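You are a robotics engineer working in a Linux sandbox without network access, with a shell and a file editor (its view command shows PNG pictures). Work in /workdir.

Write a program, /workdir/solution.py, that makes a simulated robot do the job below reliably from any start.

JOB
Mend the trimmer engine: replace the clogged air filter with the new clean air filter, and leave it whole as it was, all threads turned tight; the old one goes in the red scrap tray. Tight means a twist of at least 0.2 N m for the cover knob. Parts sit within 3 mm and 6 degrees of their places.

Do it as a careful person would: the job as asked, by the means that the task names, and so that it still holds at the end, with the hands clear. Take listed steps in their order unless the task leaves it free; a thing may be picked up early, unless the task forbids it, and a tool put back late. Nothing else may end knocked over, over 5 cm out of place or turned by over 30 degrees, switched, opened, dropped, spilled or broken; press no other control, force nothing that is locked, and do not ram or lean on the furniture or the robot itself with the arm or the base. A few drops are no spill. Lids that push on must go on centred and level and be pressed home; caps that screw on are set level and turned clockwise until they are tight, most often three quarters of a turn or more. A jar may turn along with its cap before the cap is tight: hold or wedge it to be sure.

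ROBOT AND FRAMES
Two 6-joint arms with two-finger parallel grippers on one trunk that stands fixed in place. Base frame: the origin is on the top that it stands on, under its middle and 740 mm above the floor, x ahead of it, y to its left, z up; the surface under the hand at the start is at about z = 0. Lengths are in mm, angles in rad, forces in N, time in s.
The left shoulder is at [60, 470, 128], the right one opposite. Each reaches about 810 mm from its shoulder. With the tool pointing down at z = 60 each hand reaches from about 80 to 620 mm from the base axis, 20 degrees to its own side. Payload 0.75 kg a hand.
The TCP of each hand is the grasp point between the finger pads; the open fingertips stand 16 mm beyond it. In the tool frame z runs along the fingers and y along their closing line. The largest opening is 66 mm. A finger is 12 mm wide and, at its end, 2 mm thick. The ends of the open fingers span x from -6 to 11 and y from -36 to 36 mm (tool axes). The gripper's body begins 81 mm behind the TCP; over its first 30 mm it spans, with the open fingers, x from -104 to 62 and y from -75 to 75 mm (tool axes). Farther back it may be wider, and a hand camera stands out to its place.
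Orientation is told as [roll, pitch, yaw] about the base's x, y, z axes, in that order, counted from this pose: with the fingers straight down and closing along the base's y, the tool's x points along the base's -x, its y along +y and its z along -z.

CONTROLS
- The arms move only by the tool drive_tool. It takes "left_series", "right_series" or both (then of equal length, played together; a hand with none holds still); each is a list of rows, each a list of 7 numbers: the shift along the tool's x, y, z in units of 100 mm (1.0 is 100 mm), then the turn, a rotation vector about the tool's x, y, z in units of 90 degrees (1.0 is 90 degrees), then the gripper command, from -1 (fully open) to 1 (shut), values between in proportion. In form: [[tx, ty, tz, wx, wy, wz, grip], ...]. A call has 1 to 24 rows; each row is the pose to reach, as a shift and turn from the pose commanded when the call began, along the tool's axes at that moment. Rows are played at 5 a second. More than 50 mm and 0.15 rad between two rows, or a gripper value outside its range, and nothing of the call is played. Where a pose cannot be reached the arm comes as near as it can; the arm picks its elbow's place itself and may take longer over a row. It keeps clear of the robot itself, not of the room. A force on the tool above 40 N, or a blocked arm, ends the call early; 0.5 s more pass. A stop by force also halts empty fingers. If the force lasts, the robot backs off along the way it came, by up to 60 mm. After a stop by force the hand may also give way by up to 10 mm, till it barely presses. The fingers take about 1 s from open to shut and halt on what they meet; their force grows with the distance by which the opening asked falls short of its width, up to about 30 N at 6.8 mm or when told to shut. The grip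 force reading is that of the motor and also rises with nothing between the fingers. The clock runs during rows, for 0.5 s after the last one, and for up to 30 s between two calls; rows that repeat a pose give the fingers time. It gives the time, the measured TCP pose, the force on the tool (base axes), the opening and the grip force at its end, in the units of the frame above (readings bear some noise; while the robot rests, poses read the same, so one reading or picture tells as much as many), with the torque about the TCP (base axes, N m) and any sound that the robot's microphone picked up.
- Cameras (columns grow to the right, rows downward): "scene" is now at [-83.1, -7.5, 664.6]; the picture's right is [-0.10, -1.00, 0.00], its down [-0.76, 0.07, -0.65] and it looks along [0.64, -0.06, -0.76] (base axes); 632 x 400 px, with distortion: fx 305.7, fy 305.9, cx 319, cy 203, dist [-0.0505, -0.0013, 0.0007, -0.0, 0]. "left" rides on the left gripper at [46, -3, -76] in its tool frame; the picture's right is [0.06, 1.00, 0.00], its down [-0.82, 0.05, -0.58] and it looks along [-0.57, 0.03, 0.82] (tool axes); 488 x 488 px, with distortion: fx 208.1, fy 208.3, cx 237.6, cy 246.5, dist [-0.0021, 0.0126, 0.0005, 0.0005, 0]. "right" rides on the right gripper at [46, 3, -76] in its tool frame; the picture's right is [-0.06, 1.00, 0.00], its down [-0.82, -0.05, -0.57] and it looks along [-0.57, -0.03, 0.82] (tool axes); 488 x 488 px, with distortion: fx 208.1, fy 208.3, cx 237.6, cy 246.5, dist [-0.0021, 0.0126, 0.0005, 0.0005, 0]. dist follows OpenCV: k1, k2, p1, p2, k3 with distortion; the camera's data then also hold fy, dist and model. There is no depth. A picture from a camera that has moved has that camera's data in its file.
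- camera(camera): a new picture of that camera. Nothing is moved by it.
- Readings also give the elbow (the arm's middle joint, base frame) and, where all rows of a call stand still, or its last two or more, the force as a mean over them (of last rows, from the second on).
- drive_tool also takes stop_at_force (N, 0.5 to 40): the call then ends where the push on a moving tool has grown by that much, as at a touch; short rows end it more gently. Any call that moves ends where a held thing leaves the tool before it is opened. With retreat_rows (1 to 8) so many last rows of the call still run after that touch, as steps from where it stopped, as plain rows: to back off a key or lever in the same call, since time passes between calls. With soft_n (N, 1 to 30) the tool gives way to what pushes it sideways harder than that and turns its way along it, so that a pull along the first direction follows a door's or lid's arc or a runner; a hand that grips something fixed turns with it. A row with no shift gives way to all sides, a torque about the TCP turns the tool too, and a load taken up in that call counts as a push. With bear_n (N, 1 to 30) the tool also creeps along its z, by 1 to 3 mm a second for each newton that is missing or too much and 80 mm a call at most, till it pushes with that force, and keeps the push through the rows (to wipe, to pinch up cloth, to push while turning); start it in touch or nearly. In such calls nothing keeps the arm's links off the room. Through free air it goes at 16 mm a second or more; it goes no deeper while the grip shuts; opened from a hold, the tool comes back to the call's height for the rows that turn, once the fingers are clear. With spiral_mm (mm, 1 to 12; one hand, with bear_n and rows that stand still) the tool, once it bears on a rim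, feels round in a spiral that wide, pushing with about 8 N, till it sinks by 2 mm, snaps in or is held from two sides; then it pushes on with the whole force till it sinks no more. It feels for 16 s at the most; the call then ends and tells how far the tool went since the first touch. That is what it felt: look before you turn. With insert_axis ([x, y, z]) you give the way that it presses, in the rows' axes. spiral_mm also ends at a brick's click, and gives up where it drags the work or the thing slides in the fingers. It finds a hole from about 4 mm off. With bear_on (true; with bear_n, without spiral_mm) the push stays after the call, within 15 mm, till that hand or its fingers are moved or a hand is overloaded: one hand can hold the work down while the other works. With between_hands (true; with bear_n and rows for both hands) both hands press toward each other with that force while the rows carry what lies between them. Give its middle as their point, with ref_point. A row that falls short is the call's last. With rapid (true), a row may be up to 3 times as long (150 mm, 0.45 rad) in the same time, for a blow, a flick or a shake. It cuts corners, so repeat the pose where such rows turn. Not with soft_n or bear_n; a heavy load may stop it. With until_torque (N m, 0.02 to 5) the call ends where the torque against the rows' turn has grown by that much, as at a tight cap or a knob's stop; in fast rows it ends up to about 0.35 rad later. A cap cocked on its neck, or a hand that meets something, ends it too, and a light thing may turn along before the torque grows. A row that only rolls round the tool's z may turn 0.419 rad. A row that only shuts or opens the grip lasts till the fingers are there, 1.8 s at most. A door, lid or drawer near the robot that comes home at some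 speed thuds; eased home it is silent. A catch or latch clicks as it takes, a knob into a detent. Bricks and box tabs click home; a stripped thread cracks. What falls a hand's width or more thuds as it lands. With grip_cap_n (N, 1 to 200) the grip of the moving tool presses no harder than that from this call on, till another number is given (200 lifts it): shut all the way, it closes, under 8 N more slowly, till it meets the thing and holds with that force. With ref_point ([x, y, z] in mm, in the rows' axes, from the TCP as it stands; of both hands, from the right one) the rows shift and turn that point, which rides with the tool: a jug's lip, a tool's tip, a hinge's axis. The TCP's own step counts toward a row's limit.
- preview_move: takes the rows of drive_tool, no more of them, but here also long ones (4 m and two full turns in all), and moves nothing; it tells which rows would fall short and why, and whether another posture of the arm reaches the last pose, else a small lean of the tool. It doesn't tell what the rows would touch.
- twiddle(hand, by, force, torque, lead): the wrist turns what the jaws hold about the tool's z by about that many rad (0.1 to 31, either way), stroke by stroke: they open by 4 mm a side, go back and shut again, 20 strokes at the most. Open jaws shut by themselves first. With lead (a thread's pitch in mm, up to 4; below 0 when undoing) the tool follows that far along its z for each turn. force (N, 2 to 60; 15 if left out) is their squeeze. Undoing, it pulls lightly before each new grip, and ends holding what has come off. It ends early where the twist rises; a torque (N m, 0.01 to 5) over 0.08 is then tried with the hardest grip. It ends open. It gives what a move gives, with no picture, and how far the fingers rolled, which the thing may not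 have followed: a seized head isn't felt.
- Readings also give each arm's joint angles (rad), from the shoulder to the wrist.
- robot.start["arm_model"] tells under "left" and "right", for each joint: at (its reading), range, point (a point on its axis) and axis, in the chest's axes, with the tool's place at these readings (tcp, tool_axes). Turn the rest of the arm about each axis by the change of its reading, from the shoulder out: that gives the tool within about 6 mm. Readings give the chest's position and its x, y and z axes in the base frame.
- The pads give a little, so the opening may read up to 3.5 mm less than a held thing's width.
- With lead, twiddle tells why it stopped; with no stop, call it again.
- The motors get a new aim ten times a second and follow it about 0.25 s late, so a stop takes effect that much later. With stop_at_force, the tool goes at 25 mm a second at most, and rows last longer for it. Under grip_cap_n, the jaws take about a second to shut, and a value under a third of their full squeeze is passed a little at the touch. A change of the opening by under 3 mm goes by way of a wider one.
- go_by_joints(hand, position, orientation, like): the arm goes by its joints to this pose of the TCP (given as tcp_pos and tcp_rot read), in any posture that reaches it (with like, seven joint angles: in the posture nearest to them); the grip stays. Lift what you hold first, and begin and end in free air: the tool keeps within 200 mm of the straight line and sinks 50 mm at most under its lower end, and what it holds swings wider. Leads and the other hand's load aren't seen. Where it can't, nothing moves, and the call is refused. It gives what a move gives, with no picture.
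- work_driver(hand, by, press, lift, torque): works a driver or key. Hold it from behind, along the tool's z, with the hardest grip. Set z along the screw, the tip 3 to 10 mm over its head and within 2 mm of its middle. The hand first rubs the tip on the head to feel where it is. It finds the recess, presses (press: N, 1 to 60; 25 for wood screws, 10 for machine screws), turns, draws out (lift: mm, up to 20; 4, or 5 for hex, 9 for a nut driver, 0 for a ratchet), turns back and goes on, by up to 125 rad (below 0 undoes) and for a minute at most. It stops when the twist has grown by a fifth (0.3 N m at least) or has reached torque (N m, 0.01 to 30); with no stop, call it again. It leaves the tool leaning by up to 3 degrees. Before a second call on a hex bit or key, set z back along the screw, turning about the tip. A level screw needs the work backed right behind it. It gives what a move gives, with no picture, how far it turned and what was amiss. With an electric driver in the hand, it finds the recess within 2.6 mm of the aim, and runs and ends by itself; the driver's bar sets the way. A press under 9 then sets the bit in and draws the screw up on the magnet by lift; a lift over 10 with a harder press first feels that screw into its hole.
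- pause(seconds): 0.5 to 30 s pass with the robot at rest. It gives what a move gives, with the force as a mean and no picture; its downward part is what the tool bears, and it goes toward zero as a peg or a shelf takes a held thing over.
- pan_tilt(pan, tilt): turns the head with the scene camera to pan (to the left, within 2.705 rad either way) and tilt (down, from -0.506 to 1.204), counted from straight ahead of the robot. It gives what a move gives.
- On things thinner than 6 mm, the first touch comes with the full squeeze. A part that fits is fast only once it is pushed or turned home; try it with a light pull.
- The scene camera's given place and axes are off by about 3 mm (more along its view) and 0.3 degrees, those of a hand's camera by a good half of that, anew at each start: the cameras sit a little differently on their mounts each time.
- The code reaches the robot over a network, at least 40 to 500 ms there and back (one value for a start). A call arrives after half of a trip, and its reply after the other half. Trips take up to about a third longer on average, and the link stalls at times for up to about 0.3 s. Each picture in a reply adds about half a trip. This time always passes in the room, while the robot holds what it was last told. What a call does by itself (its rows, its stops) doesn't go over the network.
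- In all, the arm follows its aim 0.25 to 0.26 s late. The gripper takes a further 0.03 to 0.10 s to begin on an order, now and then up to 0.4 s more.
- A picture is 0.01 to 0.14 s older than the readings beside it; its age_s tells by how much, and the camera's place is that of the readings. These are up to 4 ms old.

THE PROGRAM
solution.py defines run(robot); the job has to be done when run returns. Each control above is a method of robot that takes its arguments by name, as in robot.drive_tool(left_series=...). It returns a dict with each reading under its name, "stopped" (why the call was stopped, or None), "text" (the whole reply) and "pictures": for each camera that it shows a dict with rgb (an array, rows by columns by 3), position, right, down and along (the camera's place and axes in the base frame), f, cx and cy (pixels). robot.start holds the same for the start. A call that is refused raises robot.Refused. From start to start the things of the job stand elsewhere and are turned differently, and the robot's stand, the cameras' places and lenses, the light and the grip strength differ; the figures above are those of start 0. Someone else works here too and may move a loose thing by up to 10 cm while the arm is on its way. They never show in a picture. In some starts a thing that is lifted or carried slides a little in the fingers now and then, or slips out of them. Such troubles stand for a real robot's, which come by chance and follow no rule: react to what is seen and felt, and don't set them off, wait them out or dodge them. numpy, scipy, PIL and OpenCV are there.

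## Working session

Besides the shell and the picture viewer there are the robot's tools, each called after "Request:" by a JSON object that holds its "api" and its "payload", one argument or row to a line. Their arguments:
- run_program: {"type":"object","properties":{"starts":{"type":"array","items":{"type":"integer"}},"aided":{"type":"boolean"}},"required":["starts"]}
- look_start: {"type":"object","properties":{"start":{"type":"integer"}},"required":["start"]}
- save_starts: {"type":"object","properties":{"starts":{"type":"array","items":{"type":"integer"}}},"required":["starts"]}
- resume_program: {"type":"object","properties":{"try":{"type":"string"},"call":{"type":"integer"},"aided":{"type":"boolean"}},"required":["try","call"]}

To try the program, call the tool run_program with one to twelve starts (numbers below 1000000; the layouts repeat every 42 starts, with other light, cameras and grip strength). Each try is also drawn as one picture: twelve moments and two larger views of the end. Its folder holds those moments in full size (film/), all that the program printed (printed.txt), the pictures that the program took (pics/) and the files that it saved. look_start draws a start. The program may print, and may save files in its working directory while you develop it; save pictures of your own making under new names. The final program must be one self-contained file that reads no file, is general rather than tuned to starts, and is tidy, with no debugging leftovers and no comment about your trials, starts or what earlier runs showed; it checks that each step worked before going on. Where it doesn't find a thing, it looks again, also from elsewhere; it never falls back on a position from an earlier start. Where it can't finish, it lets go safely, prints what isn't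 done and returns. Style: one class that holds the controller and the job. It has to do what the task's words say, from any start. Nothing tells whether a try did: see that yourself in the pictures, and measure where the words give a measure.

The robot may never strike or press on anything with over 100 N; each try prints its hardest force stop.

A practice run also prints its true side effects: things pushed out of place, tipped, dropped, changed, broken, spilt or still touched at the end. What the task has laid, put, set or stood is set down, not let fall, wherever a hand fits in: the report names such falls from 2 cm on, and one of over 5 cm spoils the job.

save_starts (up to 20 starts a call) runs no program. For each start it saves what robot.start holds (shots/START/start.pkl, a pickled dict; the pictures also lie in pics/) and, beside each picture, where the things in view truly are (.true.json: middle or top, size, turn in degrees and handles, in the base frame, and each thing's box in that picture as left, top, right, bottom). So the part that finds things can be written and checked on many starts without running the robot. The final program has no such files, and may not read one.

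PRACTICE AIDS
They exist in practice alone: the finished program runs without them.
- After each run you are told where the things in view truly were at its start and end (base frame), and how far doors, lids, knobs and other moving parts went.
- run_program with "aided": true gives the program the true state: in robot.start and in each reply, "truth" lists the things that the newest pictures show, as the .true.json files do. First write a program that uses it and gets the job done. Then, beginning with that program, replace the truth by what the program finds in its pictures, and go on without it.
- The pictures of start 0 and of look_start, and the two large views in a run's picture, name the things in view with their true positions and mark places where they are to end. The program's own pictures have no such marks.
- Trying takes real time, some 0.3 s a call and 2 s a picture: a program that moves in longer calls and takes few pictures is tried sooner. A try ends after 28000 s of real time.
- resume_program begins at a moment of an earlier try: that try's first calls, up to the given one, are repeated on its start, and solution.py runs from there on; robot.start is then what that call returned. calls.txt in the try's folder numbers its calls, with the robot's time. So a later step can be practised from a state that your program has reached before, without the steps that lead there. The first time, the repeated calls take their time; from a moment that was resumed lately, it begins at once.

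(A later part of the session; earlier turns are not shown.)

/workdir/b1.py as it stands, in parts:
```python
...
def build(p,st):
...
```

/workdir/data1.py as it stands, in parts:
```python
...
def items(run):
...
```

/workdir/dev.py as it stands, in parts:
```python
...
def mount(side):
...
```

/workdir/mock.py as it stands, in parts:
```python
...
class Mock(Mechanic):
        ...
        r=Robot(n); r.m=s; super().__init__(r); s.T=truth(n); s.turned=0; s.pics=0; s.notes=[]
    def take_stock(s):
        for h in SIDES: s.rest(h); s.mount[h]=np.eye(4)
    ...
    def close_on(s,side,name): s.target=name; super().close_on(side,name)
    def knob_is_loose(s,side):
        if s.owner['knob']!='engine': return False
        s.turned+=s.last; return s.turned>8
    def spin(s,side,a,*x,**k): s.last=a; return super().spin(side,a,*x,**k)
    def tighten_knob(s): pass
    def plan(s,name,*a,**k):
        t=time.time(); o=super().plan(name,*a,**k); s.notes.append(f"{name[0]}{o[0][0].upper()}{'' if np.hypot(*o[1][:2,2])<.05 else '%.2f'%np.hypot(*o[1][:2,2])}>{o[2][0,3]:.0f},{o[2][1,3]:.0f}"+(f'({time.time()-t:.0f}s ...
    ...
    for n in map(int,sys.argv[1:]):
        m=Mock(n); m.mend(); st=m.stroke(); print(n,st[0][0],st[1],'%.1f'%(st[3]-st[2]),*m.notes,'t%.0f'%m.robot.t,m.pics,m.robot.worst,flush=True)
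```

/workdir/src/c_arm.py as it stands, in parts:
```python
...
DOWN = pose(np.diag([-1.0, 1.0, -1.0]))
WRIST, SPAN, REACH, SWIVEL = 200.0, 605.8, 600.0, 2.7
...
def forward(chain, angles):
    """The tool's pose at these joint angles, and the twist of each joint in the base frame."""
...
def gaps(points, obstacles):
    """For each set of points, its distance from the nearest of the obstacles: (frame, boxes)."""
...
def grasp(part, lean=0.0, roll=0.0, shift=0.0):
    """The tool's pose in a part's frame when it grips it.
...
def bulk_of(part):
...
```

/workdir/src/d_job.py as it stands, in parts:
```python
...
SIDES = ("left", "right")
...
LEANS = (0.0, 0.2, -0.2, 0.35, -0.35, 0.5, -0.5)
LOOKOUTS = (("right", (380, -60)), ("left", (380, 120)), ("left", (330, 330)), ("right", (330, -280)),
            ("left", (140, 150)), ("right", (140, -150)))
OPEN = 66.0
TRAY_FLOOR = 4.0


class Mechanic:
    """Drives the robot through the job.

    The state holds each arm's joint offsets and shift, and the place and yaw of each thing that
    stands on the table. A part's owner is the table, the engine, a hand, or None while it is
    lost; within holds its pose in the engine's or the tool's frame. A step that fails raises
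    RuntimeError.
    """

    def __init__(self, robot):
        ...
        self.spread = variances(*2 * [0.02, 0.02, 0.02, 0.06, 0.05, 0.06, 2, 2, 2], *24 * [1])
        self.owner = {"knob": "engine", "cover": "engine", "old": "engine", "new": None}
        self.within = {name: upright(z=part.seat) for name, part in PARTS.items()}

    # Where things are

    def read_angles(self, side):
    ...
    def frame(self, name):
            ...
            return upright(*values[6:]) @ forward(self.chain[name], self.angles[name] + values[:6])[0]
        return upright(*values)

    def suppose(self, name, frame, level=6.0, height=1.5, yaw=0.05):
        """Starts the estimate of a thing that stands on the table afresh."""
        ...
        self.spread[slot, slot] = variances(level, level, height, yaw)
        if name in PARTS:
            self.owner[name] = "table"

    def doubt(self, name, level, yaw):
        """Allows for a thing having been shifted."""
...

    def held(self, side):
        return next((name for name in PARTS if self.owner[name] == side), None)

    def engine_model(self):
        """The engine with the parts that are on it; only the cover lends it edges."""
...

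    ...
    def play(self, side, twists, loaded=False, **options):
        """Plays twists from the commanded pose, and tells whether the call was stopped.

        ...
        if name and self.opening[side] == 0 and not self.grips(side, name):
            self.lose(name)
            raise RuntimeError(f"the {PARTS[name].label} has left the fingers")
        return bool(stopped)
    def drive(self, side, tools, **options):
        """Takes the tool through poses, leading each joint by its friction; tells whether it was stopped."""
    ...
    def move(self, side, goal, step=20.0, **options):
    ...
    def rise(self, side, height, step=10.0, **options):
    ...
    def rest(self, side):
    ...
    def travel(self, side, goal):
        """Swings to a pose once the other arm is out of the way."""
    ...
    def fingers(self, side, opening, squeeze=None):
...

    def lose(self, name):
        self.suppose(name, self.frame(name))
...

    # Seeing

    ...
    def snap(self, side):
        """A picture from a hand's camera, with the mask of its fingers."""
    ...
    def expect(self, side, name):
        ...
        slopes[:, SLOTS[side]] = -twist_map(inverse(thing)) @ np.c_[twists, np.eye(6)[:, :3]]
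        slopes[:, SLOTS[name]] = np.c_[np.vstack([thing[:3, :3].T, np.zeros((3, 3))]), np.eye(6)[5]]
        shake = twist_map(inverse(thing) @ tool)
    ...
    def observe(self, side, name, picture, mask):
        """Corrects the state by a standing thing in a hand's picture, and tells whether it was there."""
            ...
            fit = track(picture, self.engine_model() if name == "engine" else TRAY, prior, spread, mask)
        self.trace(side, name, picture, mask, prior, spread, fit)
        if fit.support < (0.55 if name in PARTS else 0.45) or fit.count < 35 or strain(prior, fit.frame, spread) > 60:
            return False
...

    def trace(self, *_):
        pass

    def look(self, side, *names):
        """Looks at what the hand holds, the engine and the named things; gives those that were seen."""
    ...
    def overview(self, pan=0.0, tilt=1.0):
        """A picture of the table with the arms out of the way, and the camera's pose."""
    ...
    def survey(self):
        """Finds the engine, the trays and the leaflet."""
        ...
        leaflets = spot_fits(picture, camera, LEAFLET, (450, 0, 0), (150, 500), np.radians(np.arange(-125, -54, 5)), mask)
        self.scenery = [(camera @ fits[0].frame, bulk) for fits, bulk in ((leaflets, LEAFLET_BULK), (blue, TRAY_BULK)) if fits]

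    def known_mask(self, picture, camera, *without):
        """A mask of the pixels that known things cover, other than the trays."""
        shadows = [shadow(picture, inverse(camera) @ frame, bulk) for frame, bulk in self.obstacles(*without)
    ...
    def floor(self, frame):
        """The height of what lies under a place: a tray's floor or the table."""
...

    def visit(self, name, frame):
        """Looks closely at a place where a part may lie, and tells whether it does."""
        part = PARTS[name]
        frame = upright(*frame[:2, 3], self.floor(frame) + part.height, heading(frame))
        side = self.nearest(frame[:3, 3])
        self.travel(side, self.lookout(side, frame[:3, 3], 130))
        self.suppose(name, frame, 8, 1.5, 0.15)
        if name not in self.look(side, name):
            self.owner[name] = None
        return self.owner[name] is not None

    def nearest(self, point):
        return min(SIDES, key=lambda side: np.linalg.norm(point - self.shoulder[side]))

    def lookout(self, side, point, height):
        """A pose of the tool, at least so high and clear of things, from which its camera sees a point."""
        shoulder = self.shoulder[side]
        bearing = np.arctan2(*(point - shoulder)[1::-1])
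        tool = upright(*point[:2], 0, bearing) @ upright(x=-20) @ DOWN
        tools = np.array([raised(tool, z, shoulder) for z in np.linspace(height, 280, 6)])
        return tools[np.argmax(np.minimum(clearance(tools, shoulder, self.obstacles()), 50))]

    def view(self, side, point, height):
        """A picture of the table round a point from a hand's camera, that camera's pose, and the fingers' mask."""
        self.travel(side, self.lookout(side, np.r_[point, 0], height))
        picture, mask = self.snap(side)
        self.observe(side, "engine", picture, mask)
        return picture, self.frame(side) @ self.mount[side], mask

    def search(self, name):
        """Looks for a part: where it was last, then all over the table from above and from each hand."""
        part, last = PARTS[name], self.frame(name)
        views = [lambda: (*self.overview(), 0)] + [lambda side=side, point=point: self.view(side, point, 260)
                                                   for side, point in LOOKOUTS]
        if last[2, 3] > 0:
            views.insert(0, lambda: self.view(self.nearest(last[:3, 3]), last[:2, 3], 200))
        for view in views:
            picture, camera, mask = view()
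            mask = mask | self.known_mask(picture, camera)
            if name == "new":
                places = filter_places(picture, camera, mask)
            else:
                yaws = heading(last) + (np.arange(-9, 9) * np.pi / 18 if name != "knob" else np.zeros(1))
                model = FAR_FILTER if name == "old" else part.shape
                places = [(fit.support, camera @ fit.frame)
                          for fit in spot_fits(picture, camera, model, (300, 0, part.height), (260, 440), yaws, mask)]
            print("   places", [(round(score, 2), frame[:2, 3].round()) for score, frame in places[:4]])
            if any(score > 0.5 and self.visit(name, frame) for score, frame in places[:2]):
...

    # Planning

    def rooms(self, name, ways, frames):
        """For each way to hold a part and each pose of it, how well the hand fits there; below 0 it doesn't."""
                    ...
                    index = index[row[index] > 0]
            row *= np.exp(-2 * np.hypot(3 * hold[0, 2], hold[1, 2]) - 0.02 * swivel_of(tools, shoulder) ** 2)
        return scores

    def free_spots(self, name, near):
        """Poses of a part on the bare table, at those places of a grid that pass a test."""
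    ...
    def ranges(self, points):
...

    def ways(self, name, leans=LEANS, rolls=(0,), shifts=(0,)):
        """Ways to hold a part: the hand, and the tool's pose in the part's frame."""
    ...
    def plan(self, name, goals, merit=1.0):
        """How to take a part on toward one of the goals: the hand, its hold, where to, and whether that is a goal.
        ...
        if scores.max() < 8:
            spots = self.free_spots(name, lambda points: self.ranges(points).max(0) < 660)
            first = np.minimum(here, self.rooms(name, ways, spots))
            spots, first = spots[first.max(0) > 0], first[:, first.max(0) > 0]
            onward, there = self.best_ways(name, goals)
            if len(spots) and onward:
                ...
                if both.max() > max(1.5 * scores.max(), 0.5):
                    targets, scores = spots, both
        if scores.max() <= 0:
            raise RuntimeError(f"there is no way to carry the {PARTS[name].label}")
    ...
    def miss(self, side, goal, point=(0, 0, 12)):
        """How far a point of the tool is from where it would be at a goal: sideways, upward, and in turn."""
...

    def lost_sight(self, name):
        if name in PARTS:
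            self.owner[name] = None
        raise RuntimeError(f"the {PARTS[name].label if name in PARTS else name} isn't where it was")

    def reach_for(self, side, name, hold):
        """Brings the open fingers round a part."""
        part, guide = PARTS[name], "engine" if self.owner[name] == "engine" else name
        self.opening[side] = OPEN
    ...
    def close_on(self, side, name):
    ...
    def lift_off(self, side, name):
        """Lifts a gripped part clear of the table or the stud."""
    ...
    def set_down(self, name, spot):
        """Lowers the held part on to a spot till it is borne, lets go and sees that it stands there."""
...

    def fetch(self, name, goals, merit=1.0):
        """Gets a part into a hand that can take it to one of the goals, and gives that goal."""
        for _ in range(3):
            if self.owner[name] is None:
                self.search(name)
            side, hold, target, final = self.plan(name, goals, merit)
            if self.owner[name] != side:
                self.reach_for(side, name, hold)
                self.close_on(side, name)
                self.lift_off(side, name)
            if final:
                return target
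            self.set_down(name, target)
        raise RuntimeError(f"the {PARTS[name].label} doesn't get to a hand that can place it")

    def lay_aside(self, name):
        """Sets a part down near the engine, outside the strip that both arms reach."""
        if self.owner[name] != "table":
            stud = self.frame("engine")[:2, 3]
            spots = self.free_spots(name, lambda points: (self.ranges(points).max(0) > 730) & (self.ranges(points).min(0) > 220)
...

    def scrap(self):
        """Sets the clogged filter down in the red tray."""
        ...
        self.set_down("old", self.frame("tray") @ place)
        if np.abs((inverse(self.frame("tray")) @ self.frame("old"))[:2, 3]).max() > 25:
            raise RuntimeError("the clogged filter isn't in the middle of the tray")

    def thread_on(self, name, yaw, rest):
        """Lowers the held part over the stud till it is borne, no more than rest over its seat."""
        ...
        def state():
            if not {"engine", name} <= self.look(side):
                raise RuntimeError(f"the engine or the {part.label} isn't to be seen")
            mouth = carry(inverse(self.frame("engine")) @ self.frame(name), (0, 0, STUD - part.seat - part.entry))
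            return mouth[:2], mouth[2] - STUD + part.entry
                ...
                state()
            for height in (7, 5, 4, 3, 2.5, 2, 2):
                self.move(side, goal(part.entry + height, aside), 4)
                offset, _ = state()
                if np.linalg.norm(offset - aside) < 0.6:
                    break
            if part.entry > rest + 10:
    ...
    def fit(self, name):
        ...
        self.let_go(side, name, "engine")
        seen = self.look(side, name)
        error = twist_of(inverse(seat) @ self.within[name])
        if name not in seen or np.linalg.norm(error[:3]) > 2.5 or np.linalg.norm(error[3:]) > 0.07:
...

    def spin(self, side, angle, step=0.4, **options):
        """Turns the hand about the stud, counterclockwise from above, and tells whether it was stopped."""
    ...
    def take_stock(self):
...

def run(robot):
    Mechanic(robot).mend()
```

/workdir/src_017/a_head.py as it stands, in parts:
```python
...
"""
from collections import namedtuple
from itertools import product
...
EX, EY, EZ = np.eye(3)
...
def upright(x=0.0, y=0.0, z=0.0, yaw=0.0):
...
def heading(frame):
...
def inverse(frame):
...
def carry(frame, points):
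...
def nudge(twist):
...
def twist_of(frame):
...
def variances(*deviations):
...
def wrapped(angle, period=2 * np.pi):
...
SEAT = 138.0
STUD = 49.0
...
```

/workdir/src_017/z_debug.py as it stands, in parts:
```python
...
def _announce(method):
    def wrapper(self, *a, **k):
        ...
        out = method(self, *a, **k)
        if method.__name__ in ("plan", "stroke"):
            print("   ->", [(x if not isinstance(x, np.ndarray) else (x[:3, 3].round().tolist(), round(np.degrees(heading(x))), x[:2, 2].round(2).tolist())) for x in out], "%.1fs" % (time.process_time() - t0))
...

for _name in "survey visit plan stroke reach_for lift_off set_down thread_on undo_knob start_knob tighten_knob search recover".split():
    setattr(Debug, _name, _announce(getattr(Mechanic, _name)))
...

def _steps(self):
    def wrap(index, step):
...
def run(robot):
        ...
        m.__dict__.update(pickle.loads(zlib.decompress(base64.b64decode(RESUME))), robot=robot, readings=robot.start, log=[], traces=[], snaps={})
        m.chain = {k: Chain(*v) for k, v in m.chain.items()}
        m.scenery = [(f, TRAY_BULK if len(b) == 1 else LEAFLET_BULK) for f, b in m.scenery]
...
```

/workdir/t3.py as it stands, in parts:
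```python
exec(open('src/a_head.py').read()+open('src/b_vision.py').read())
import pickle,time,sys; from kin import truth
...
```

```bash
cd /workdir && python3 - <<'EOF'
p='src/d_job.py'; s=open(p).read()
def sub(a,b,new):
    global s
    i=s.index(a); j=s.index(b,i) if b else len(s); s=s[:i]+new+s[j:]
def rep(a,b):
    global s
    assert a in s,a
    s=s.replace(a,b)
rep('''OPEN = 66.0
TRAY_FLOOR = 4.0
''','''OPEN = 66.0
TRAY_FLOOR = 4.0
THREAD = 6.3
TIGHT = 0.3

# A hand's hold on the knob, and the knob's yaws on the engine between which that hand can turn it.
Stroke = namedtuple("Stroke", "side hold low high")
''')
rep('''    lost; within holds its pose in the engine's or the tool's frame. A step that fails raises
    RuntimeError.
''','''    lost; within holds its pose in the engine's or the tool's frame, or its tilt on the table.
    A step that fails raises RuntimeError, and the next one is chosen from where things then are.
''')
rep('''        self.within = {name: upright(z=part.seat) for name, part in PARTS.items()}
''','''        self.within = {name: upright(z=part.seat) for name, part in PARTS.items()}
        self.lose("new", upright(z=-1))
        self.mapped = self.tight = self.checked = False
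''')
rep('''"old": "engine", "new": None}''','''"old": "engine", "new": "table"}''')
rep('''        return upright(*values)

''','''        return upright(*values) @ self.within.get(name, np.eye(4))

''')
rep('''        if name in PARTS:
            self.owner[name] = "table"

''','''        if name in PARTS:
            self.owner[name], self.within[name] = "table", inverse(upright(*self.state[slot])) @ frame

''')
sub('    def held(self','    def engine_model','''    def lose(self, name, last):
        self.suppose(name, last)
        self.owner[name] = None

    def held(self, side):
        return next((name for name in PARTS if self.owner[name] == side), None)

    def seated(self, name):
        part, frame = PARTS[name], self.within[name]
        return (self.owner[name] == "engine" and np.linalg.norm(frame[:3, 3] - part.seat * EZ) < 2.5
                and np.hypot(*frame[:2, 2]) < 0.06 and abs(wrapped(heading(frame), part.period)) < 0.08)

    def scrapped(self):
        corners = carry(inverse(self.frame("tray")) @ self.frame("old"), lattice(*bulk_of(PARTS["old"])[0], 100))
        return self.owner["old"] == "table" and np.abs(corners[:, :2]).max() < 67

''')
rep('''            self.lose(name)
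''','''            self.lose(name, self.frame(name))
''')
sub('    def lose(self, name):','    # Seeing','')
rep('''np.c_[np.vstack([thing[:3, :3].T, np.zeros((3, 3))]), np.eye(6)[5]]''','''np.kron(np.eye(2), thing[:3, :3].T)[:, [0, 1, 2, 5]]''')
s=s.replace('''        self.trace(side, name, picture, mask, prior, spread, fit)
''','''        self.trace(side, name, picture, mask, prior, spread, fit)  # DBG
''')
sub('    def trace(self','    def look(','')
rep('''        self.scenery = [(camera @ fits[0].frame, bulk) for fits, bulk in ((leaflets, LEAFLET_BULK), (blue, TRAY_BULK)) if fits]
''','''        self.scenery = [(camera @ fits[0].frame, bulk)
                        for fits, bulk in ((leaflets, LEAFLET_BULK), (blue, TRAY_BULK)) if fits]
        self.mapped = True
''')
sub('    def visit(self','    def nearest','''    def visit(self, name, frame):
        """Looks closely at a place where a part may lie, flat or tilted, and tells whether it does."""
        part = PARTS[name]
        frame = upright(*frame[:2, 3], self.floor(frame) + part.height, heading(frame))
        side = self.nearest(frame[:3, 3])
        self.travel(side, self.lookout(side, frame[:3, 3], 130))
        self.suppose(name, frame, 8, 1.5, 0.15)
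        if name in self.look(side, name):
            return True
        (picture, mask), camera = self.snap(side), self.frame(side) @ self.mount[side]
        fits = [match(picture, part, inverse(camera) @ frame @ nudge(np.r_[0, 0, 4, tilt, 0]),
                      variances(8, 8, 4, 0.1, 0.1, 0.15), mask)
                for tilt in ((0.2, 0), (-0.2, 0), (0, 0.2), (0, -0.2))]
        fit = max(fits, key=lambda fit: fit.support)
        print("   tilted", [round(fit.support, 2) for fit in fits])  # DBG
        self.suppose(name, camera @ fit.frame, 3, 3, 0.05)
        return fit.support > 0.6 and self.observe(side, name, picture, mask)

    def visit_stud(self, name, frame):
        """Looks whether a part is on the stud, and tells so."""
        engine, part = self.frame("engine"), PARTS[name]
        side = self.nearest(engine[:3, 3])
        self.travel(side, self.lookout(side, engine[:3, 3], SEAT + STUD + 50))
        self.owner[name] = "engine"
        self.within[name] = upright(z=part.seat + THREAD * (name == "knob"), yaw=heading(inverse(engine) @ frame))
        return name in self.look(side, name)

''')
sub('    def search(self','    # Planning','''    def places(self, name, last, picture, camera, mask, centre, extent):
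        """Where a part seems to lie on the table, within a rectangle; the likeliest places come first."""
        part, mask = PARTS[name], mask | self.known_mask(picture, camera)
        if last[2, 3] < 0:
            places = filter_places(picture, camera, mask)
        else:
            yaws = heading(last) + (np.arange(-9, 9) * np.pi / 18 if name != "knob" else np.zeros(1))
            model = FAR_FILTER if part.shape is FILTER else part.shape
            fits = spot_fits(picture, camera, model, (*centre, part.height + 2), extent, yaws, mask, 8)
            places = [(fit.support * min(fit.count / 45, 1), camera @ fit.frame) for fit in fits]
            places += filter_places(picture, camera, mask)[:1] if name == "new" else []
            places.sort(key=lambda place: np.linalg.norm((place[1] - last)[:2, 3]) / 2000 - place[0])
        print("   places", [(round(score, 2), frame[:2, 3].round()) for score, frame in places[:4]])  # DBG
        return [frame for score, frame in places[:2] if score > 0.45]

    def search(self, name):
        """Looks for a part: where it was last, then all over the table from above and from each hand."""
        last, table = self.frame(name), ((300, 0), (260, 440))
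        views = [(lambda: (*self.overview(), 0), table)]
        views += [(lambda side=side, point=point: self.view(side, point, 260), table) for side, point in LOOKOUTS]
        if last[2, 3] > 0:
            views.insert(0, (lambda: self.view(self.nearest(last[:3, 3]), last[:2, 3], 200), (last[:2, 3], (130, 130))))
        try:
            if np.linalg.norm((last - self.frame("engine"))[:2, 3]) < 20 and self.visit_stud(name, last):
                return
            for view, area in views:
                self.lose(name, last)
                if any(self.visit(name, frame) for frame in self.places(name, last, *view(), *area)):
                    return
            raise RuntimeError(f"the {PARTS[name].label} isn't to be seen")
        except RuntimeError:
            self.lose(name, last)
            raise

''')
rep('''np.exp(-2 * np.hypot(3 * hold[0, 2], hold[1, 2]) - 0.02''','''np.exp(-2 * np.hypot(hold[2, 0], 3 * hold[2, 1]) - 0.02''')
sub('    def free_spots','    def ways(','''    def free_spots(self, name, shared):
        """Poses of a part on the bare table, and the merit of each for the room round it.

        They lie outside the strip that both arms reach where they can; with shared, that strip comes on top.
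        """
        part, points = PARTS[name], lattice((70, -370, 5), (490, 370, 5), 20)
        obstacles = self.obstacles(name)
        points = points[gaps(points[:, None], obstacles) > max(np.hypot(*part.half), 40) + 12]
        room = gaps(points[:, None], [(frame, bulk) for frame, bulk in obstacles if len(bulk) > 1])
        near, far = np.sort([np.linalg.norm((points - self.shoulder[side])[:, :2], axis=1) for side in SIDES], 0)
        merits = np.interp(room, (50, 170), (0.4, 1)) * np.interp(near, (180, 280, 450, 650), (0.2, 1, 1, 0.7))
        rank = merits * np.where(far > 730, 1, 0.3) * np.where(self.side_of(points) == self.side_of(self.stud()), 1, 0.7)
        chosen = (rank >= np.sort(rank)[-25]) | (shared & (far < 660))
        spots = [upright(x, y, part.height, yaw) for x, y, _ in points[chosen] for yaw in np.arange(16) * np.pi / 8]
        return np.array(spots), np.repeat((merits if shared else rank)[chosen], 16)

''')
s=s.replace(''' * np.where(self.side_of(points) == self.side_of(self.stud()), 1, 0.7)''',''' * np.where(points[:, 1] > 0, 1, 0.7)''')
rep('''            spots = self.free_spots(name, lambda points: self.ranges(points).max(0) < 660)
            first = np.minimum(here, self.rooms(name, ways, spots))
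            spots, first = spots[first.max(0) > 0], first[:, first.max(0) > 0]
''','''            spots, merits = self.free_spots(name, True)
            first = np.minimum(here, self.rooms(name, ways, spots))
            useful = first.max(0) > 0
            spots, merits, first = spots[useful], merits[useful], first[:, useful]
''')
rep('''                    targets, scores = spots, both
''','''                    targets, scores = spots, both * merits ** 2
''')
sub('    def lost_sight','    def reach_for','''    def lost_sight(self, name):
        if name in PARTS:
            self.lose(name, self.frame(name))
            raise RuntimeError(f"the {PARTS[name].label} isn't where it was")
        self.mapped = False
        raise RuntimeError(f"the {name} isn't where it was")

''')
sub('    def fetch(self','    def scrap(','''    def fetch(self, name, goals, merit=1.0):
        """Gets a part into a hand that can take it to one of the goals, and gives that goal."""
        for _ in range(5):
            side, hold, target, final = self.plan(name, goals, merit)
            if self.owner[name] != side:
                self.reach_for(side, name, hold)
                self.close_on(side, name)
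                self.lift_off(side, name)
                if np.linalg.norm(twist_of(hold @ self.within[name])[3:]) > 0.15:
                    continue
            if final:
                return target
            self.set_down(name, target)
        raise RuntimeError(f"the {PARTS[name].label} doesn't get to a hand that can place it")

    def lay_aside(self, name):
        self.set_down(name, self.fetch(name, *self.free_spots(name, False)))

''')
sub('''        if np.abs((inverse(self.frame("tray")) @ self.frame("old"))[:2, 3]).max() > 25:''','    def thread_on','''        if not self.scrapped():
            raise RuntimeError("the clogged filter isn't well inside the tray")

''')
rep('''            if not {"engine", name} <= self.look(side):
                raise RuntimeError(f"the engine or the {part.label} isn't to be seen")
''','''            seen = self.look(side)
            if "engine" not in seen:
                self.lost_sight("engine")
            if name not in seen:
                raise RuntimeError(f"the {part.label} sits oddly in the fingers")
''')
rep('''            for height in (7, 5, 4, 3, 2.5, 2, 2):
                self.move(side, goal(part.entry + height, aside), 4)
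                offset, _ = state()
                if np.linalg.norm(offset - aside) < 0.6:
''','''            for height in (8, 5.5, 4, 3, 2.5):
                self.move(side, goal(part.entry + height, aside), 4)
                offset, _ = state()
                if np.linalg.norm(offset - aside) < 0.8:
''')
sub('''        seen = self.look(side, name)
        error = twist_of(inverse(seat)''',None,'''        if name not in self.look(side, name):
            self.lost_sight(name)
        if not self.seated(name):
            raise RuntimeError(f"the {part.label} isn't seated")

    # The knob

    def sweep(self, side, hold):
        """The longest stroke that a hand can make with this hold on the knob."""
        engine = self.frame("engine")
        bearing = np.arctan2(*(engine[:3, 3] - self.shoulder[side])[1::-1])
        yaws = bearing - heading(engine) - heading(hold @ DOWN) + np.linspace(-SWIVEL, SWIVEL, 55)
        frames = engine @ np.array([upright(z=PARTS["knob"].seat, yaw=yaw) for yaw in yaws])
        blocked = self.rooms("knob", [(side, hold)], frames)[0] <= 0
        run = max(np.split(np.arange(55), np.flatnonzero(blocked)), key=len)
        return Stroke(side, hold, yaws[run[min(1, len(run) - 1)]], yaws[run[-1]])

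    def best_stroke(self):
        strokes = [self.sweep(side, grasp(PARTS["knob"], lean)) for lean, side in product(LEANS, SIDES)]
        stroke = max(strokes, key=lambda stroke: (stroke.high - stroke.low) * np.exp(-3 * abs(stroke.hold[2, 0])))
        if stroke.high - stroke.low < 0.8:
            raise RuntimeError("no hand can turn the knob")
        return stroke

    def knob_yaw(self, stroke):
        """Where in its stroke the hand is."""
        knob = inverse(self.frame("engine")) @ self.frame(stroke.side) @ inverse(stroke.hold)
        middle = (stroke.low + stroke.high) / 2
        return middle + wrapped(heading(knob) - middle)

    def spin(self, stroke, yaw, step=0.4, **options):
        """Turns the hand about the stud to a yaw of its stroke, and tells whether it was stopped."""
        side, angle = stroke.side, yaw - self.knob_yaw(stroke)
        if np.abs(stroke.hold[:2, 2:]).max() > 0.01:
            tool, engine = self.frame(side), self.frame("engine")
            yaws = np.linspace(0, angle, int(abs(angle) / min(step, 0.12)) + 2)[1:]
            return self.drive(side, [engine @ upright(yaw=yaw) @ inverse(engine) @ tool for yaw in yaws], **options)
        count = int(abs(angle) / step) + 1
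        for rows in np.array_split(np.full(count, angle / count), count // 25 + 1):
            self.slack[side][5] -= rows.sum() * np.sign(self.chain[side].axes[5] @ self.chain[side].tool[:3, 2])
            if self.play(side, [np.r_[np.zeros(5), -roll] for roll in np.cumsum(rows)], **options):
                return True
        return False

    def reach_for_knob(self, stroke, yaw):
        self.within["knob"] = upright(z=self.within["knob"][2, 3])
        self.reach_for(stroke.side, "knob", upright(yaw=yaw) @ stroke.hold)

    def grip_knob(self, stroke, yaw):
        """Grips the knob squarely at a yaw of the stroke, and gives its height over its seat."""
        side = stroke.side
        self.doubt("engine", 0.7, 0.007)
        if "engine" not in self.look(side, "knob"):
            self.lost_sight("engine")
        self.within["knob"] = upright(z=self.within["knob"][2, 3])
        goal = self.frame("knob") @ upright(yaw=yaw) @ stroke.hold
        level, up, angle = self.miss(side, goal)
        if level > 1.2 or abs(up) > 1.5 or angle > 0.04:
            self.move(side, goal, 5)
        self.close_on(side, "knob")
        return self.within["knob"][2, 3] - PARTS["knob"].seat

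    def knob_is_loose(self, side):
        """Pulls lightly on the gripped knob, and tells whether it follows."""
        start = self.frame(side)
        for height in (3.5, 7):
            self.move(side, upright(z=height) @ start, 2, loaded=True)
            if self.frame(side)[2, 3] - start[2, 3] < 0.45 * height:
                return False
        return True

    def undo_knob(self):
        stroke, self.tight = self.best_stroke(), False
        side, hold, low, high = stroke
        gain = (high - low) / (2 * np.pi)
        self.reach_for_knob(stroke, low)
        for _ in range(int(12 / gain)):
            height = self.grip_knob(stroke, low) + gain
            self.spin(stroke, high)
            self.within["knob"][2, 3] += gain
            if height > THREAD - 2 and self.knob_is_loose(side):
                self.within["knob"] = inverse(self.frame("engine")) @ self.frame(side) @ inverse(hold)
                return self.lift_off(side, "knob")
            self.fingers(side, PARTS["knob"].width + 18)
            self.spin(stroke, low)
        raise RuntimeError("the knob doesn't come off")

    def start_knob(self):
        """Sets the knob on the stud and gives it a first turn, pressing lightly so that the thread catches."""
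        part = PARTS["knob"]
        self.fetch("knob", self.frame("engine") @ np.array([upright(z=part.seat, yaw=k * np.pi / 8) for k in range(16)]))
        side = self.owner["knob"]
        stroke = self.sweep(side, inverse(self.within["knob"]))
        self.thread_on("knob", stroke.high, THREAD + 3)
        self.owner["knob"], self.within["knob"] = "engine", upright(z=part.seat + THREAD)
        self.spin(stroke, stroke.low, bear_n=3, until_torque=0.25)
        self.fingers(side, part.width + 18)
        self.rise(side, 30)

    def torque_up(self, stroke):
        """Turns the gripped knob on in small steps, and tells whether it has come to resist as a tight one does."""
        side, most = stroke.side, 0.0
        self.fingers(side, 0, 200)
        for _ in range(12):
            if most > TIGHT or self.knob_yaw(stroke) < stroke.low - 0.1:
                break
            self.spin(stroke, self.knob_yaw(stroke) - 0.03, loaded=True)
            most = max(most, -forward(self.chain[side], self.angles[side])[0][:3, 2] @ self.readings[side + "_moment"])
        return most > TIGHT - 0.03

    def tighten_knob(self):
        """Runs the knob down till it is tight on the cover; where it doesn't get there, it comes off again."""
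        stroke, part = self.best_stroke(), PARTS["knob"]
        side, _, low, high = stroke
        gain = (high - low) / (2 * np.pi)
        self.reach_for_knob(stroke, high)
        for count in range(int(14 / gain)):
            height = self.grip_knob(stroke, high)
            press = {"bear_n": 3} if height > THREAD - 1.5 else {}
            stopped = self.spin(stroke, low, 0.4 if height > gain + 0.7 else 0.15, until_torque=0.12, **press)
            tight = stopped and self.torque_up(stroke)
            self.fingers(side, part.width + 18)
            if tight or height > THREAD + 2 - 0.6 * gain * count > 2:
                break
            self.within["knob"][2, 3] -= gain * (not stopped)
            self.spin(stroke, high)
        self.rise(side, 30)
        self.look(side, "knob", "cover")
        self.tight = tight and self.within["knob"][2, 3] < part.seat + 1.5
        if not self.tight:
            self.undo_knob()
            raise RuntimeError("the knob doesn't run down its thread")

    # The whole job

    def check_scrap(self):
        last = self.frame("old")
        self.checked = self.visit("old", last)
        if not self.checked:
            self.lose("old", last)

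    def steps(self):
        """What is still to be done, in order: a title, a method and its arguments."""
        owner = self.owner
        filter_due = not self.seated("new")
        cover_due = filter_due or not self.seated("cover")
        steps = [(not self.mapped, "find the engine and the trays", self.survey)]
        steps += [(owner[name] is None, f"find the {part.label}", self.search, name) for name, part in PARTS.items()]
        steps += [(cover_due and owner["knob"] == "engine", "undo the knob", self.undo_knob),
                  (cover_due and owner["knob"] != "table", "lay the knob aside", self.lay_aside, "knob"),
                  (filter_due and owner["cover"] != "table", "lay the cover aside", self.lay_aside, "cover"),
                  (not self.scrapped(), "put the clogged filter in the red tray", self.scrap),
                  (filter_due, "fit the clean filter", self.fit, "new"),
                  (cover_due, "fit the cover", self.fit, "cover"),
                  (cover_due or owner["knob"] != "engine", "start the knob on its thread", self.start_knob),
                  (not self.tight, "tighten the knob", self.tighten_knob),
                  (not self.checked, "check the red tray", self.check_scrap)]
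        return [step for due, *step in steps if due]

    def attempt(self, title, method, *arguments):
        """Runs a step, and tells whether it worked."""
        try:
            method(*arguments)
            return True
        except (RuntimeError, ValueError, self.robot.Refused) as trouble:
            print(f"Trouble when trying to {title}: {trouble}")
            return False

    def draw_back(self):
        """Gets the hands clear of the work."""
        for side in SIDES:
            if not self.resting[side]:
                if not self.held(side):
                    self.fingers(side, OPEN)
                self.rise(side, 60)

    def withdraw(self):
        """Sets down what the hands still hold, and brings the arms to rest."""
        for side in SIDES:
            if self.held(side):
                self.lay_aside(self.held(side))
        for side in SIDES:
            self.rest(side)

    def mend(self):
        failures = Counter()
        for _ in range(50):
            steps = self.steps()
            if not steps or failures[steps[0][0]] == 5:
                break
            if not self.attempt(*steps[0]):
                failures[steps[0][0]] += 1
                self.attempt("draw the hands back", self.draw_back)
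        undone = [title for title, *_ in self.steps()]
        for _ in range(3):
            if self.attempt("bring the arms to rest", self.withdraw):
                break
            self.attempt("draw the hands back", self.draw_back)
        print("Not done: " + "; ".join(undone) if undone else "Done: the clean filter is in and the knob is tight.")


def run(robot):
    Mechanic(robot).mend()
''')
open(p,'w').write(s)
p='src/a_head.py'; s=open(p).read(); s=s.replace('from collections import namedtuple','from collections import Counter, namedtuple'); open(p,'w').write(s)

p='src/z_debug.py'; s=open(p).read()
sub('    def spin(self','    def trace','''    def spin(self, stroke, yaw, *a, **options):
        side, angle = stroke.side, yaw - self.knob_yaw(stroke)
        stopped = super().spin(stroke, yaw, *a, **options)
        r = self.readings
        print(f"    s{self.n} t{r['time']:.0f} spin {angle:.2f} F", r[side + "_wrist_force"], "M", r[side + "_moment"], "w", r[side + "_width"], "j6", r[side + "_joint angles"][6], "z %.1f" % self.frame(side)[2, 3], "STOP" if stopped else "")
        return stopped

''')
rep('("plan", "stroke")','("plan", "best_stroke", "sweep_")')
rep('survey visit plan stroke reach_for lift_off set_down thread_on undo_knob start_knob tighten_knob search recover','survey visit visit_stud plan best_stroke reach_for lift_off set_down thread_on search draw_back torque_up')
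sub('def _steps(self)','def run(','''def _attempt(self, title, method, *arguments):
    self.snaps[self.n] = pickle.dumps({**{k: v for k, v in self.__dict__.items() if k not in ("robot", "log", "traces", "snaps", "readings")}, "chain": {k: tuple(v) for k, v in self.chain.items()}})
    print(f"STEP {title} at n={self.n} t={self.readings['time']:.0f} cpu={time.process_time():.0f} wall={time.time() - T0:.0f}")
    return Mechanic.attempt(self, title, method, *arguments)


Debug.attempt, T0 = _attempt, time.time()


''')
rep('''        m.chain = {k: Chain''','''        m.__dict__.update({"mapped": True, "tight": False, "checked": False, **m.__dict__})
        m.chain = {k: Chain''')
open(p,'w').write(s)

p='mock.py'; s=open(p).read()
rep('    def take_stock(s):','    def survey(s):\n        s.mapped=True')
rep('''    def knob_is_loose(s,side):
        if s.owner['knob']!='engine': return False
        s.turned+=s.last; return s.turned>8
    def spin(s,side,a,*x,**k): s.last=a; return super().spin(side,a,*x,**k)
    def tighten_knob(s): pass
''','''    def knob_is_loose(s,side): return True
    def grip_knob(s,*a): super().grip_knob(*a); return 6
    def tighten_knob(s): s.tight=True
''')
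rep("st=m.stroke(); print(n,st[0][0],st[1],","st=m.best_stroke(); print(n,st[0][0],'%.2f'%st[1][2,0],")
open(p,'w').write(s)
EOF
cat > build.sh <<'EOF'
#!/bin/bash
# build.sh [final | extra files...]
cd /workdir
if [ "$1" = final ]; then cat src/a_head.py src/b_vision.py src/c_arm.py src/d_job.py | grep -v '# DBG$' > solution.py
else cat src/a_head.py src/b_vision.py src/c_arm.py src/d_job.py src/z_debug.py "$@" > solution.py; fi
python3 -m py_compile solution.py && wc -l solution.py
EOF
(time python3 mock.py $(seq 0 20)) > /tmp/a.txt 2>&1 & (python3 mock.py $(seq 21 41) > /tmp/b.txt 2>&1); wait; cat /tmp/a.txt /tmp/b.txt | grep -v "^Done" | cut -c1-240
```

```text
0 l 0.00 5.3 kL>490,210 cL>250,250 oL0.20>110,150(4s) oR0.20>259,-286 nL>274,56 cL>274,56 kL>274,56 t231 49 (28, 'right', 'old', array([103.,  56., 280.]))
1 l 0.00 5.3 kL>490,370 cL>410,210 oL0.20>150,-150(5s) oR>354,-212 nL0.20>257,142(5s) cL>257,142 kL>257,142 t226 49 (33, 'left', 'cover', array([410., 210.,  89.]))
2 l 0.00 5.3 kL>410,350 cL>490,310 oL0.20>70,-150(2s) oR0.34>251,-228 nL>165,92 cL>165,92 kL>165,92 t250 49 (11, 'left', None, array([  71., -148.,   24.]))
3 l 0.00 5.3 kL>450,310 cL>470,210 oL0.20>110,-150(4s) oR>311,-262 nL>246,96 cL>246,96 kL>246,96 t232 49 (32, 'right', 'old', array([ 110., -150.,   37.]))
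4 l 0.00 5.2 kL>490,330 cL>490,230 oL>130,150(7s) oR0.20>340,-250 nL>348,80 cL>348,80 kL>348,80 t240 49 (35, 'left', 'old', array([130., 150.,  24.]))
5 l 0.00 5.3 kL>410,190 cL>490,150 oR0.20>324,-268 nL>180,67 cL>180,67 kL>180,67 t207 44 (40, 'left', 'new', array([202.,  80., 250.]))
6 l 0.00 5.3 kL>410,190 cL>230,250 oR0.20>278,-266 nL>249,22 cL>249,22 kL>249,22 t206 44 (36, 'left', 'cover', array([253.,  59., 250.]))
Trouble when trying to fit the clean filter: the clean filter isn't seated
Trouble when trying to fit the clean filter: the clean filter isn't seated
Trouble when trying to fit the clean filter: the clean filter isn't seated
Trouble when trying to fit the clean filter: the clean filter isn't seated
Trouble when trying to fit the clean filter: the clean filter isn't seated
Not done: fit the clean filter; fit the cover; start the knob on its thread; tighten the knob; check the red tray
7 l 0.00 5.3 kL>490,190 cL>210,250 oL0.20>110,150(2s) oR0.20>248,-259 nL>293,48 nL>293,48 nL>293,48 nL>293,48 nL>293,48 t256 68 (33, 'right', 'old', array([103.,  52., 280.]))
8 l 0.00 5.3 kL>410,250 cL>490,210 oL>130,-110(3s) oR>283,-227 nL>218,77 cL>218,77 kL>218,77 t243 49 (15, 'left', None, array([210., 244.,  49.]))
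9 l 0.00 5.3 kL>450,310 cL>450,210 oL0.20>90,-130 oR>200,-215 nL>195,86 cL>195,86 kL>195,86 t252 49 (20, 'left', None, array([ 88., -63., 250.]))
10 l 0.00 5.3 kL>470,290 cL>490,190 oL0.20>90,-150(3s) oR0.20>269,-266 nL0.20>244,109 cL>244,109 kL>244,109 t243 49 (18, 'left', 'old', array([ 86., -54., 280.]))
11 l 0.00 5.3 kL>450,310 cL>450,210 oL>130,-110(3s) oR>331,-236 nL>204,134 cL>204,134 kL>204,134 t229 49 (34, 'left', None, array([121., -33., 250.]))
12 l 0.00 5.3 kL>470,330 cL>490,230 oL>190,-50(7s) oR>213,-195 nL>292,135 cL>292,135 kL>292,135 t236 49 (14, 'left', None, array([306., 302.,  49.]))
13 l 0.00 5.2 kL>470,310 cL>490,210 oL0.20>130,-130(3s) oR>287,-257 nL>356,57 cL>356,57 kL>356,57 t230 49 (19, 'left', 'old', array([115., -13., 280.]))
14 l 0.00 5.3 kL>450,310 cL>490,210 oL>390,10(3s) oR>205,-291 nL0.20>162,57 cL>162,57 kL>162,57 t228 49 (27, 'left', None, array([320.,  87.,  50.]))
15 l 0.00 5.3 kL>450,310 cL>490,210 oL0.20>110,-150(6s) oR>326,-237 nL0.39>283,66(6s) cL>283,66 kL>283,66 t230 49 (0, 'left', 'new', array([307.,  74., 167.]))
16 l 0.00 5.3 kL>450,310 cL>470,210 oR>221,-319 nL>166,34 cL>166,34 kL>166,34 t212 44 (29, 'right', 'old', array([ 221., -319.,   40.]))
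17 l 0.00 5.3 kL>490,350 cL>490,250 oL>390,-10(2s) oR>332,-211 nL0.34>213,83 cL>213,83 kL>213,83 t243 49 (34, 'left', 'old', array([383.,  -0., 114.]))
18 l 0.00 5.3 kL>470,290 cL>490,190 oL>110,150(6s) oR0.20>261,-247 nL0.48>304,77 cL>304,77 kL>304,77 t242 49 (18, 'left', 'new', array([298., 209.,  59.]))
19 l 0.00 5.3 kL>470,330 cL>430,190 oL0.34>90,150(3s) oR0.20>266,-266 nL>251,49 cL>251,49 kL>251,49 t232 49 (19, 'right', 'old', array([ 86.,  54., 280.]))
20 l 0.00 5.3 kL>470,310 cL>470,210 oL0.20>90,-150(3s) oR0.34>271,-208 nL>229,103 cL>229,103 kL>229,103 t223 49 (18, 'left', 'old', array([ 86., -54., 280.]))

real	3m6.118s
user	3m3.640s
sys	0m1.773s
21 l 0.00 5.3 kL>470,210 cL>270,270 oL0.20>90,-150(3s) oR0.34>315,-233 nL>250,89 cL>250,89 kL>250,89 t230 49 (16, 'left', None, array([  91., -148.,   24.]))
22 l 0.00 5.3 kL>450,310 cL>490,210 oL0.20>90,-150(3s) oR0.20>221,-227 nL>253,85 cL>253,85 kL>253,85 t228 49 (27, 'left', 'old', array([ 87., -74., 250.]))
23 l 0.00 5.3 kL>450,210 cL>490,130 oL>410,30(3s) oR0.20>318,-243 nL>204,62 cL>204,62 kL>204,62 t231 49 (35, 'left', None, array([229.,  68., 236.]))
24 l 0.00 5.3 kL>450,310 cL>430,210 oL>390,50(2s) oR0.20>228,-178 nL>189,130 cL>189,130 kL>189,130 t243 49 (30, 'left', None, array([280., 304.,  54.]))
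25 r 0.00 5.3 kR>330,30(20s) kL>390,190 cL>450,270 oR0.20>215,-233 nL0.20>159,47 cL>159,47 kL>159,47 t243 49 (22, 'right', 'knob', array([330.,  30.,  20.]))
26 l 0.00 5.3 kL>450,310 cL>450,210 oR>199,-314 nL>260,13 cL>260,13 kL>260,13 t195 44 (21, 'right', 'old', array([ 199., -314.,   27.]))
27 l 0.00 5.3 kL>450,310 cL>410,190 oL0.20>90,-150 oR0.34>200,-244 nL>167,105 cL>167,105 kL>167,105 t231 49 (12, 'left', 'old', array([  91., -148.,   25.]))
28 l 0.00 5.3 kL>490,350 cL>490,230 oL0.20>70,-150 oR0.34>206,-181 nL>233,134 cL>233,134 kL>233,134 t224 49 (11, 'left', 'old', array([ 70., -75., 250.]))
29 l 0.00 5.3 kL>470,290 cL>470,190 oL>390,10(3s) oR>272,-299 nL>212,108 cL>212,108 kL>212,108 t223 49 (35, 'left', None, array([237., 114., 237.]))
30 l 0.00 5.3 kL>450,310 cL>450,210 oL>390,-10(3s) oR>274,-265 nL>248,86 cL>248,86 kL>248,86 t217 49 (34, 'left', 'old', array([390., -10.,  23.]))
31 l 0.00 5.3 kL>450,310 cL>450,210 oR>266,-345 nR0.28>174,10(4s) cL>174,10 kL>174,10 t210 44 (20, 'right', None, array([396., -69.,  40.]))
32 l 0.00 5.3 kL>470,310 cL>450,190 oL0.20>110,-150(2s) oR0.20>317,-220 nL>186,79 cL>186,79 kL>186,79 t230 49 (37, 'left', 'old', array([ 111., -148.,   24.]))
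33 l 0.00 5.3 kL>450,310 cL>450,210 oR0.20>260,-269 nL>248,41 cL>248,41 kL>248,41 t201 44 (36, 'left', 'cover', array([296.,  65., 250.]))
34 l 0.00 5.2 kL>450,310 cL>370,370 oL>110,150(5s) oR0.20>276,-344 nL>287,35 cL>287,35 kL>287,35 t236 49 (33, 'left', None, array([110., 150.,  29.]))
Trouble when trying to start the knob on its thread: the knob doesn't get to a hand that can place it
Trouble when trying to start the knob on its thread: the knob doesn't get to a hand that can place it
Trouble when trying to start the knob on its thread: the knob doesn't get to a hand that can place it
Trouble when trying to start the knob on its thread: the knob doesn't get to a hand that can place it
Trouble when trying to start the knob on its thread: the knob doesn't get to a hand that can place it
Not done: start the knob on its thread; tighten the knob; check the red tray
35 r -0.20 2.0 kR0.20>170,130(17s) kL>470,330 cL0.34>330,370 oR0.48>278,-359 nL0.20>362,-11 cL0.34>362,-11 kL>170,130(10s) kL>170,130(9s) kL>170,130(9s) kL>170,130(9s) kL>170,130(9s) kL>170,130(10s) kL>170,130(9s) kL>170,130(10s) kL>170,130
36 l 0.00 5.3 kL>450,310 cL>490,210 oL0.20>150,-150(5s) oR>281,-298 nL>310,67(10s) cL>310,67 kL>310,67 t234 49 (12, 'left', 'new', array([166.,  42.,  28.]))
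37 l 0.00 5.3 kL>470,290 cL>410,210 oL0.20>90,-150(2s) oR0.34>303,-234 nL>189,79 cL>189,79 kL>189,79 t226 49 (27, 'left', 'old', array([ 87., -74., 250.]))
38 l 0.00 5.3 kL>470,330 cL>490,230 oR0.48>324,-210 nL>287,54 cL>287,54 kL>287,54 t200 44 (34, 'left', None, array([310.,  72., 237.]))
39 l 0.00 5.3 kL>490,350 cL>450,190 oL0.20>90,-150(3s) oR0.48>243,-252 nL>224,61 cL>224,61 kL>224,61 t232 49 (15, 'left', 'old', array([  91., -148.,   25.]))
40 l 0.00 5.3 kL>470,330 cL>490,230 oL>190,-90(12s) oR>270,-280 nL0.20>281,153(10s) cL>281,153 kL>281,153 t223 49 (21, 'left', 'new', array([226., 369.,  34.]))
41 l 0.00 5.3 kL>490,290 cL>490,190 oL>150,-90(6s) oR>220,-218 nL>328,100 cL>328,100 kL>328,100 t215 49 (36, 'left', 'new', array([176., 187.,  32.]))
```

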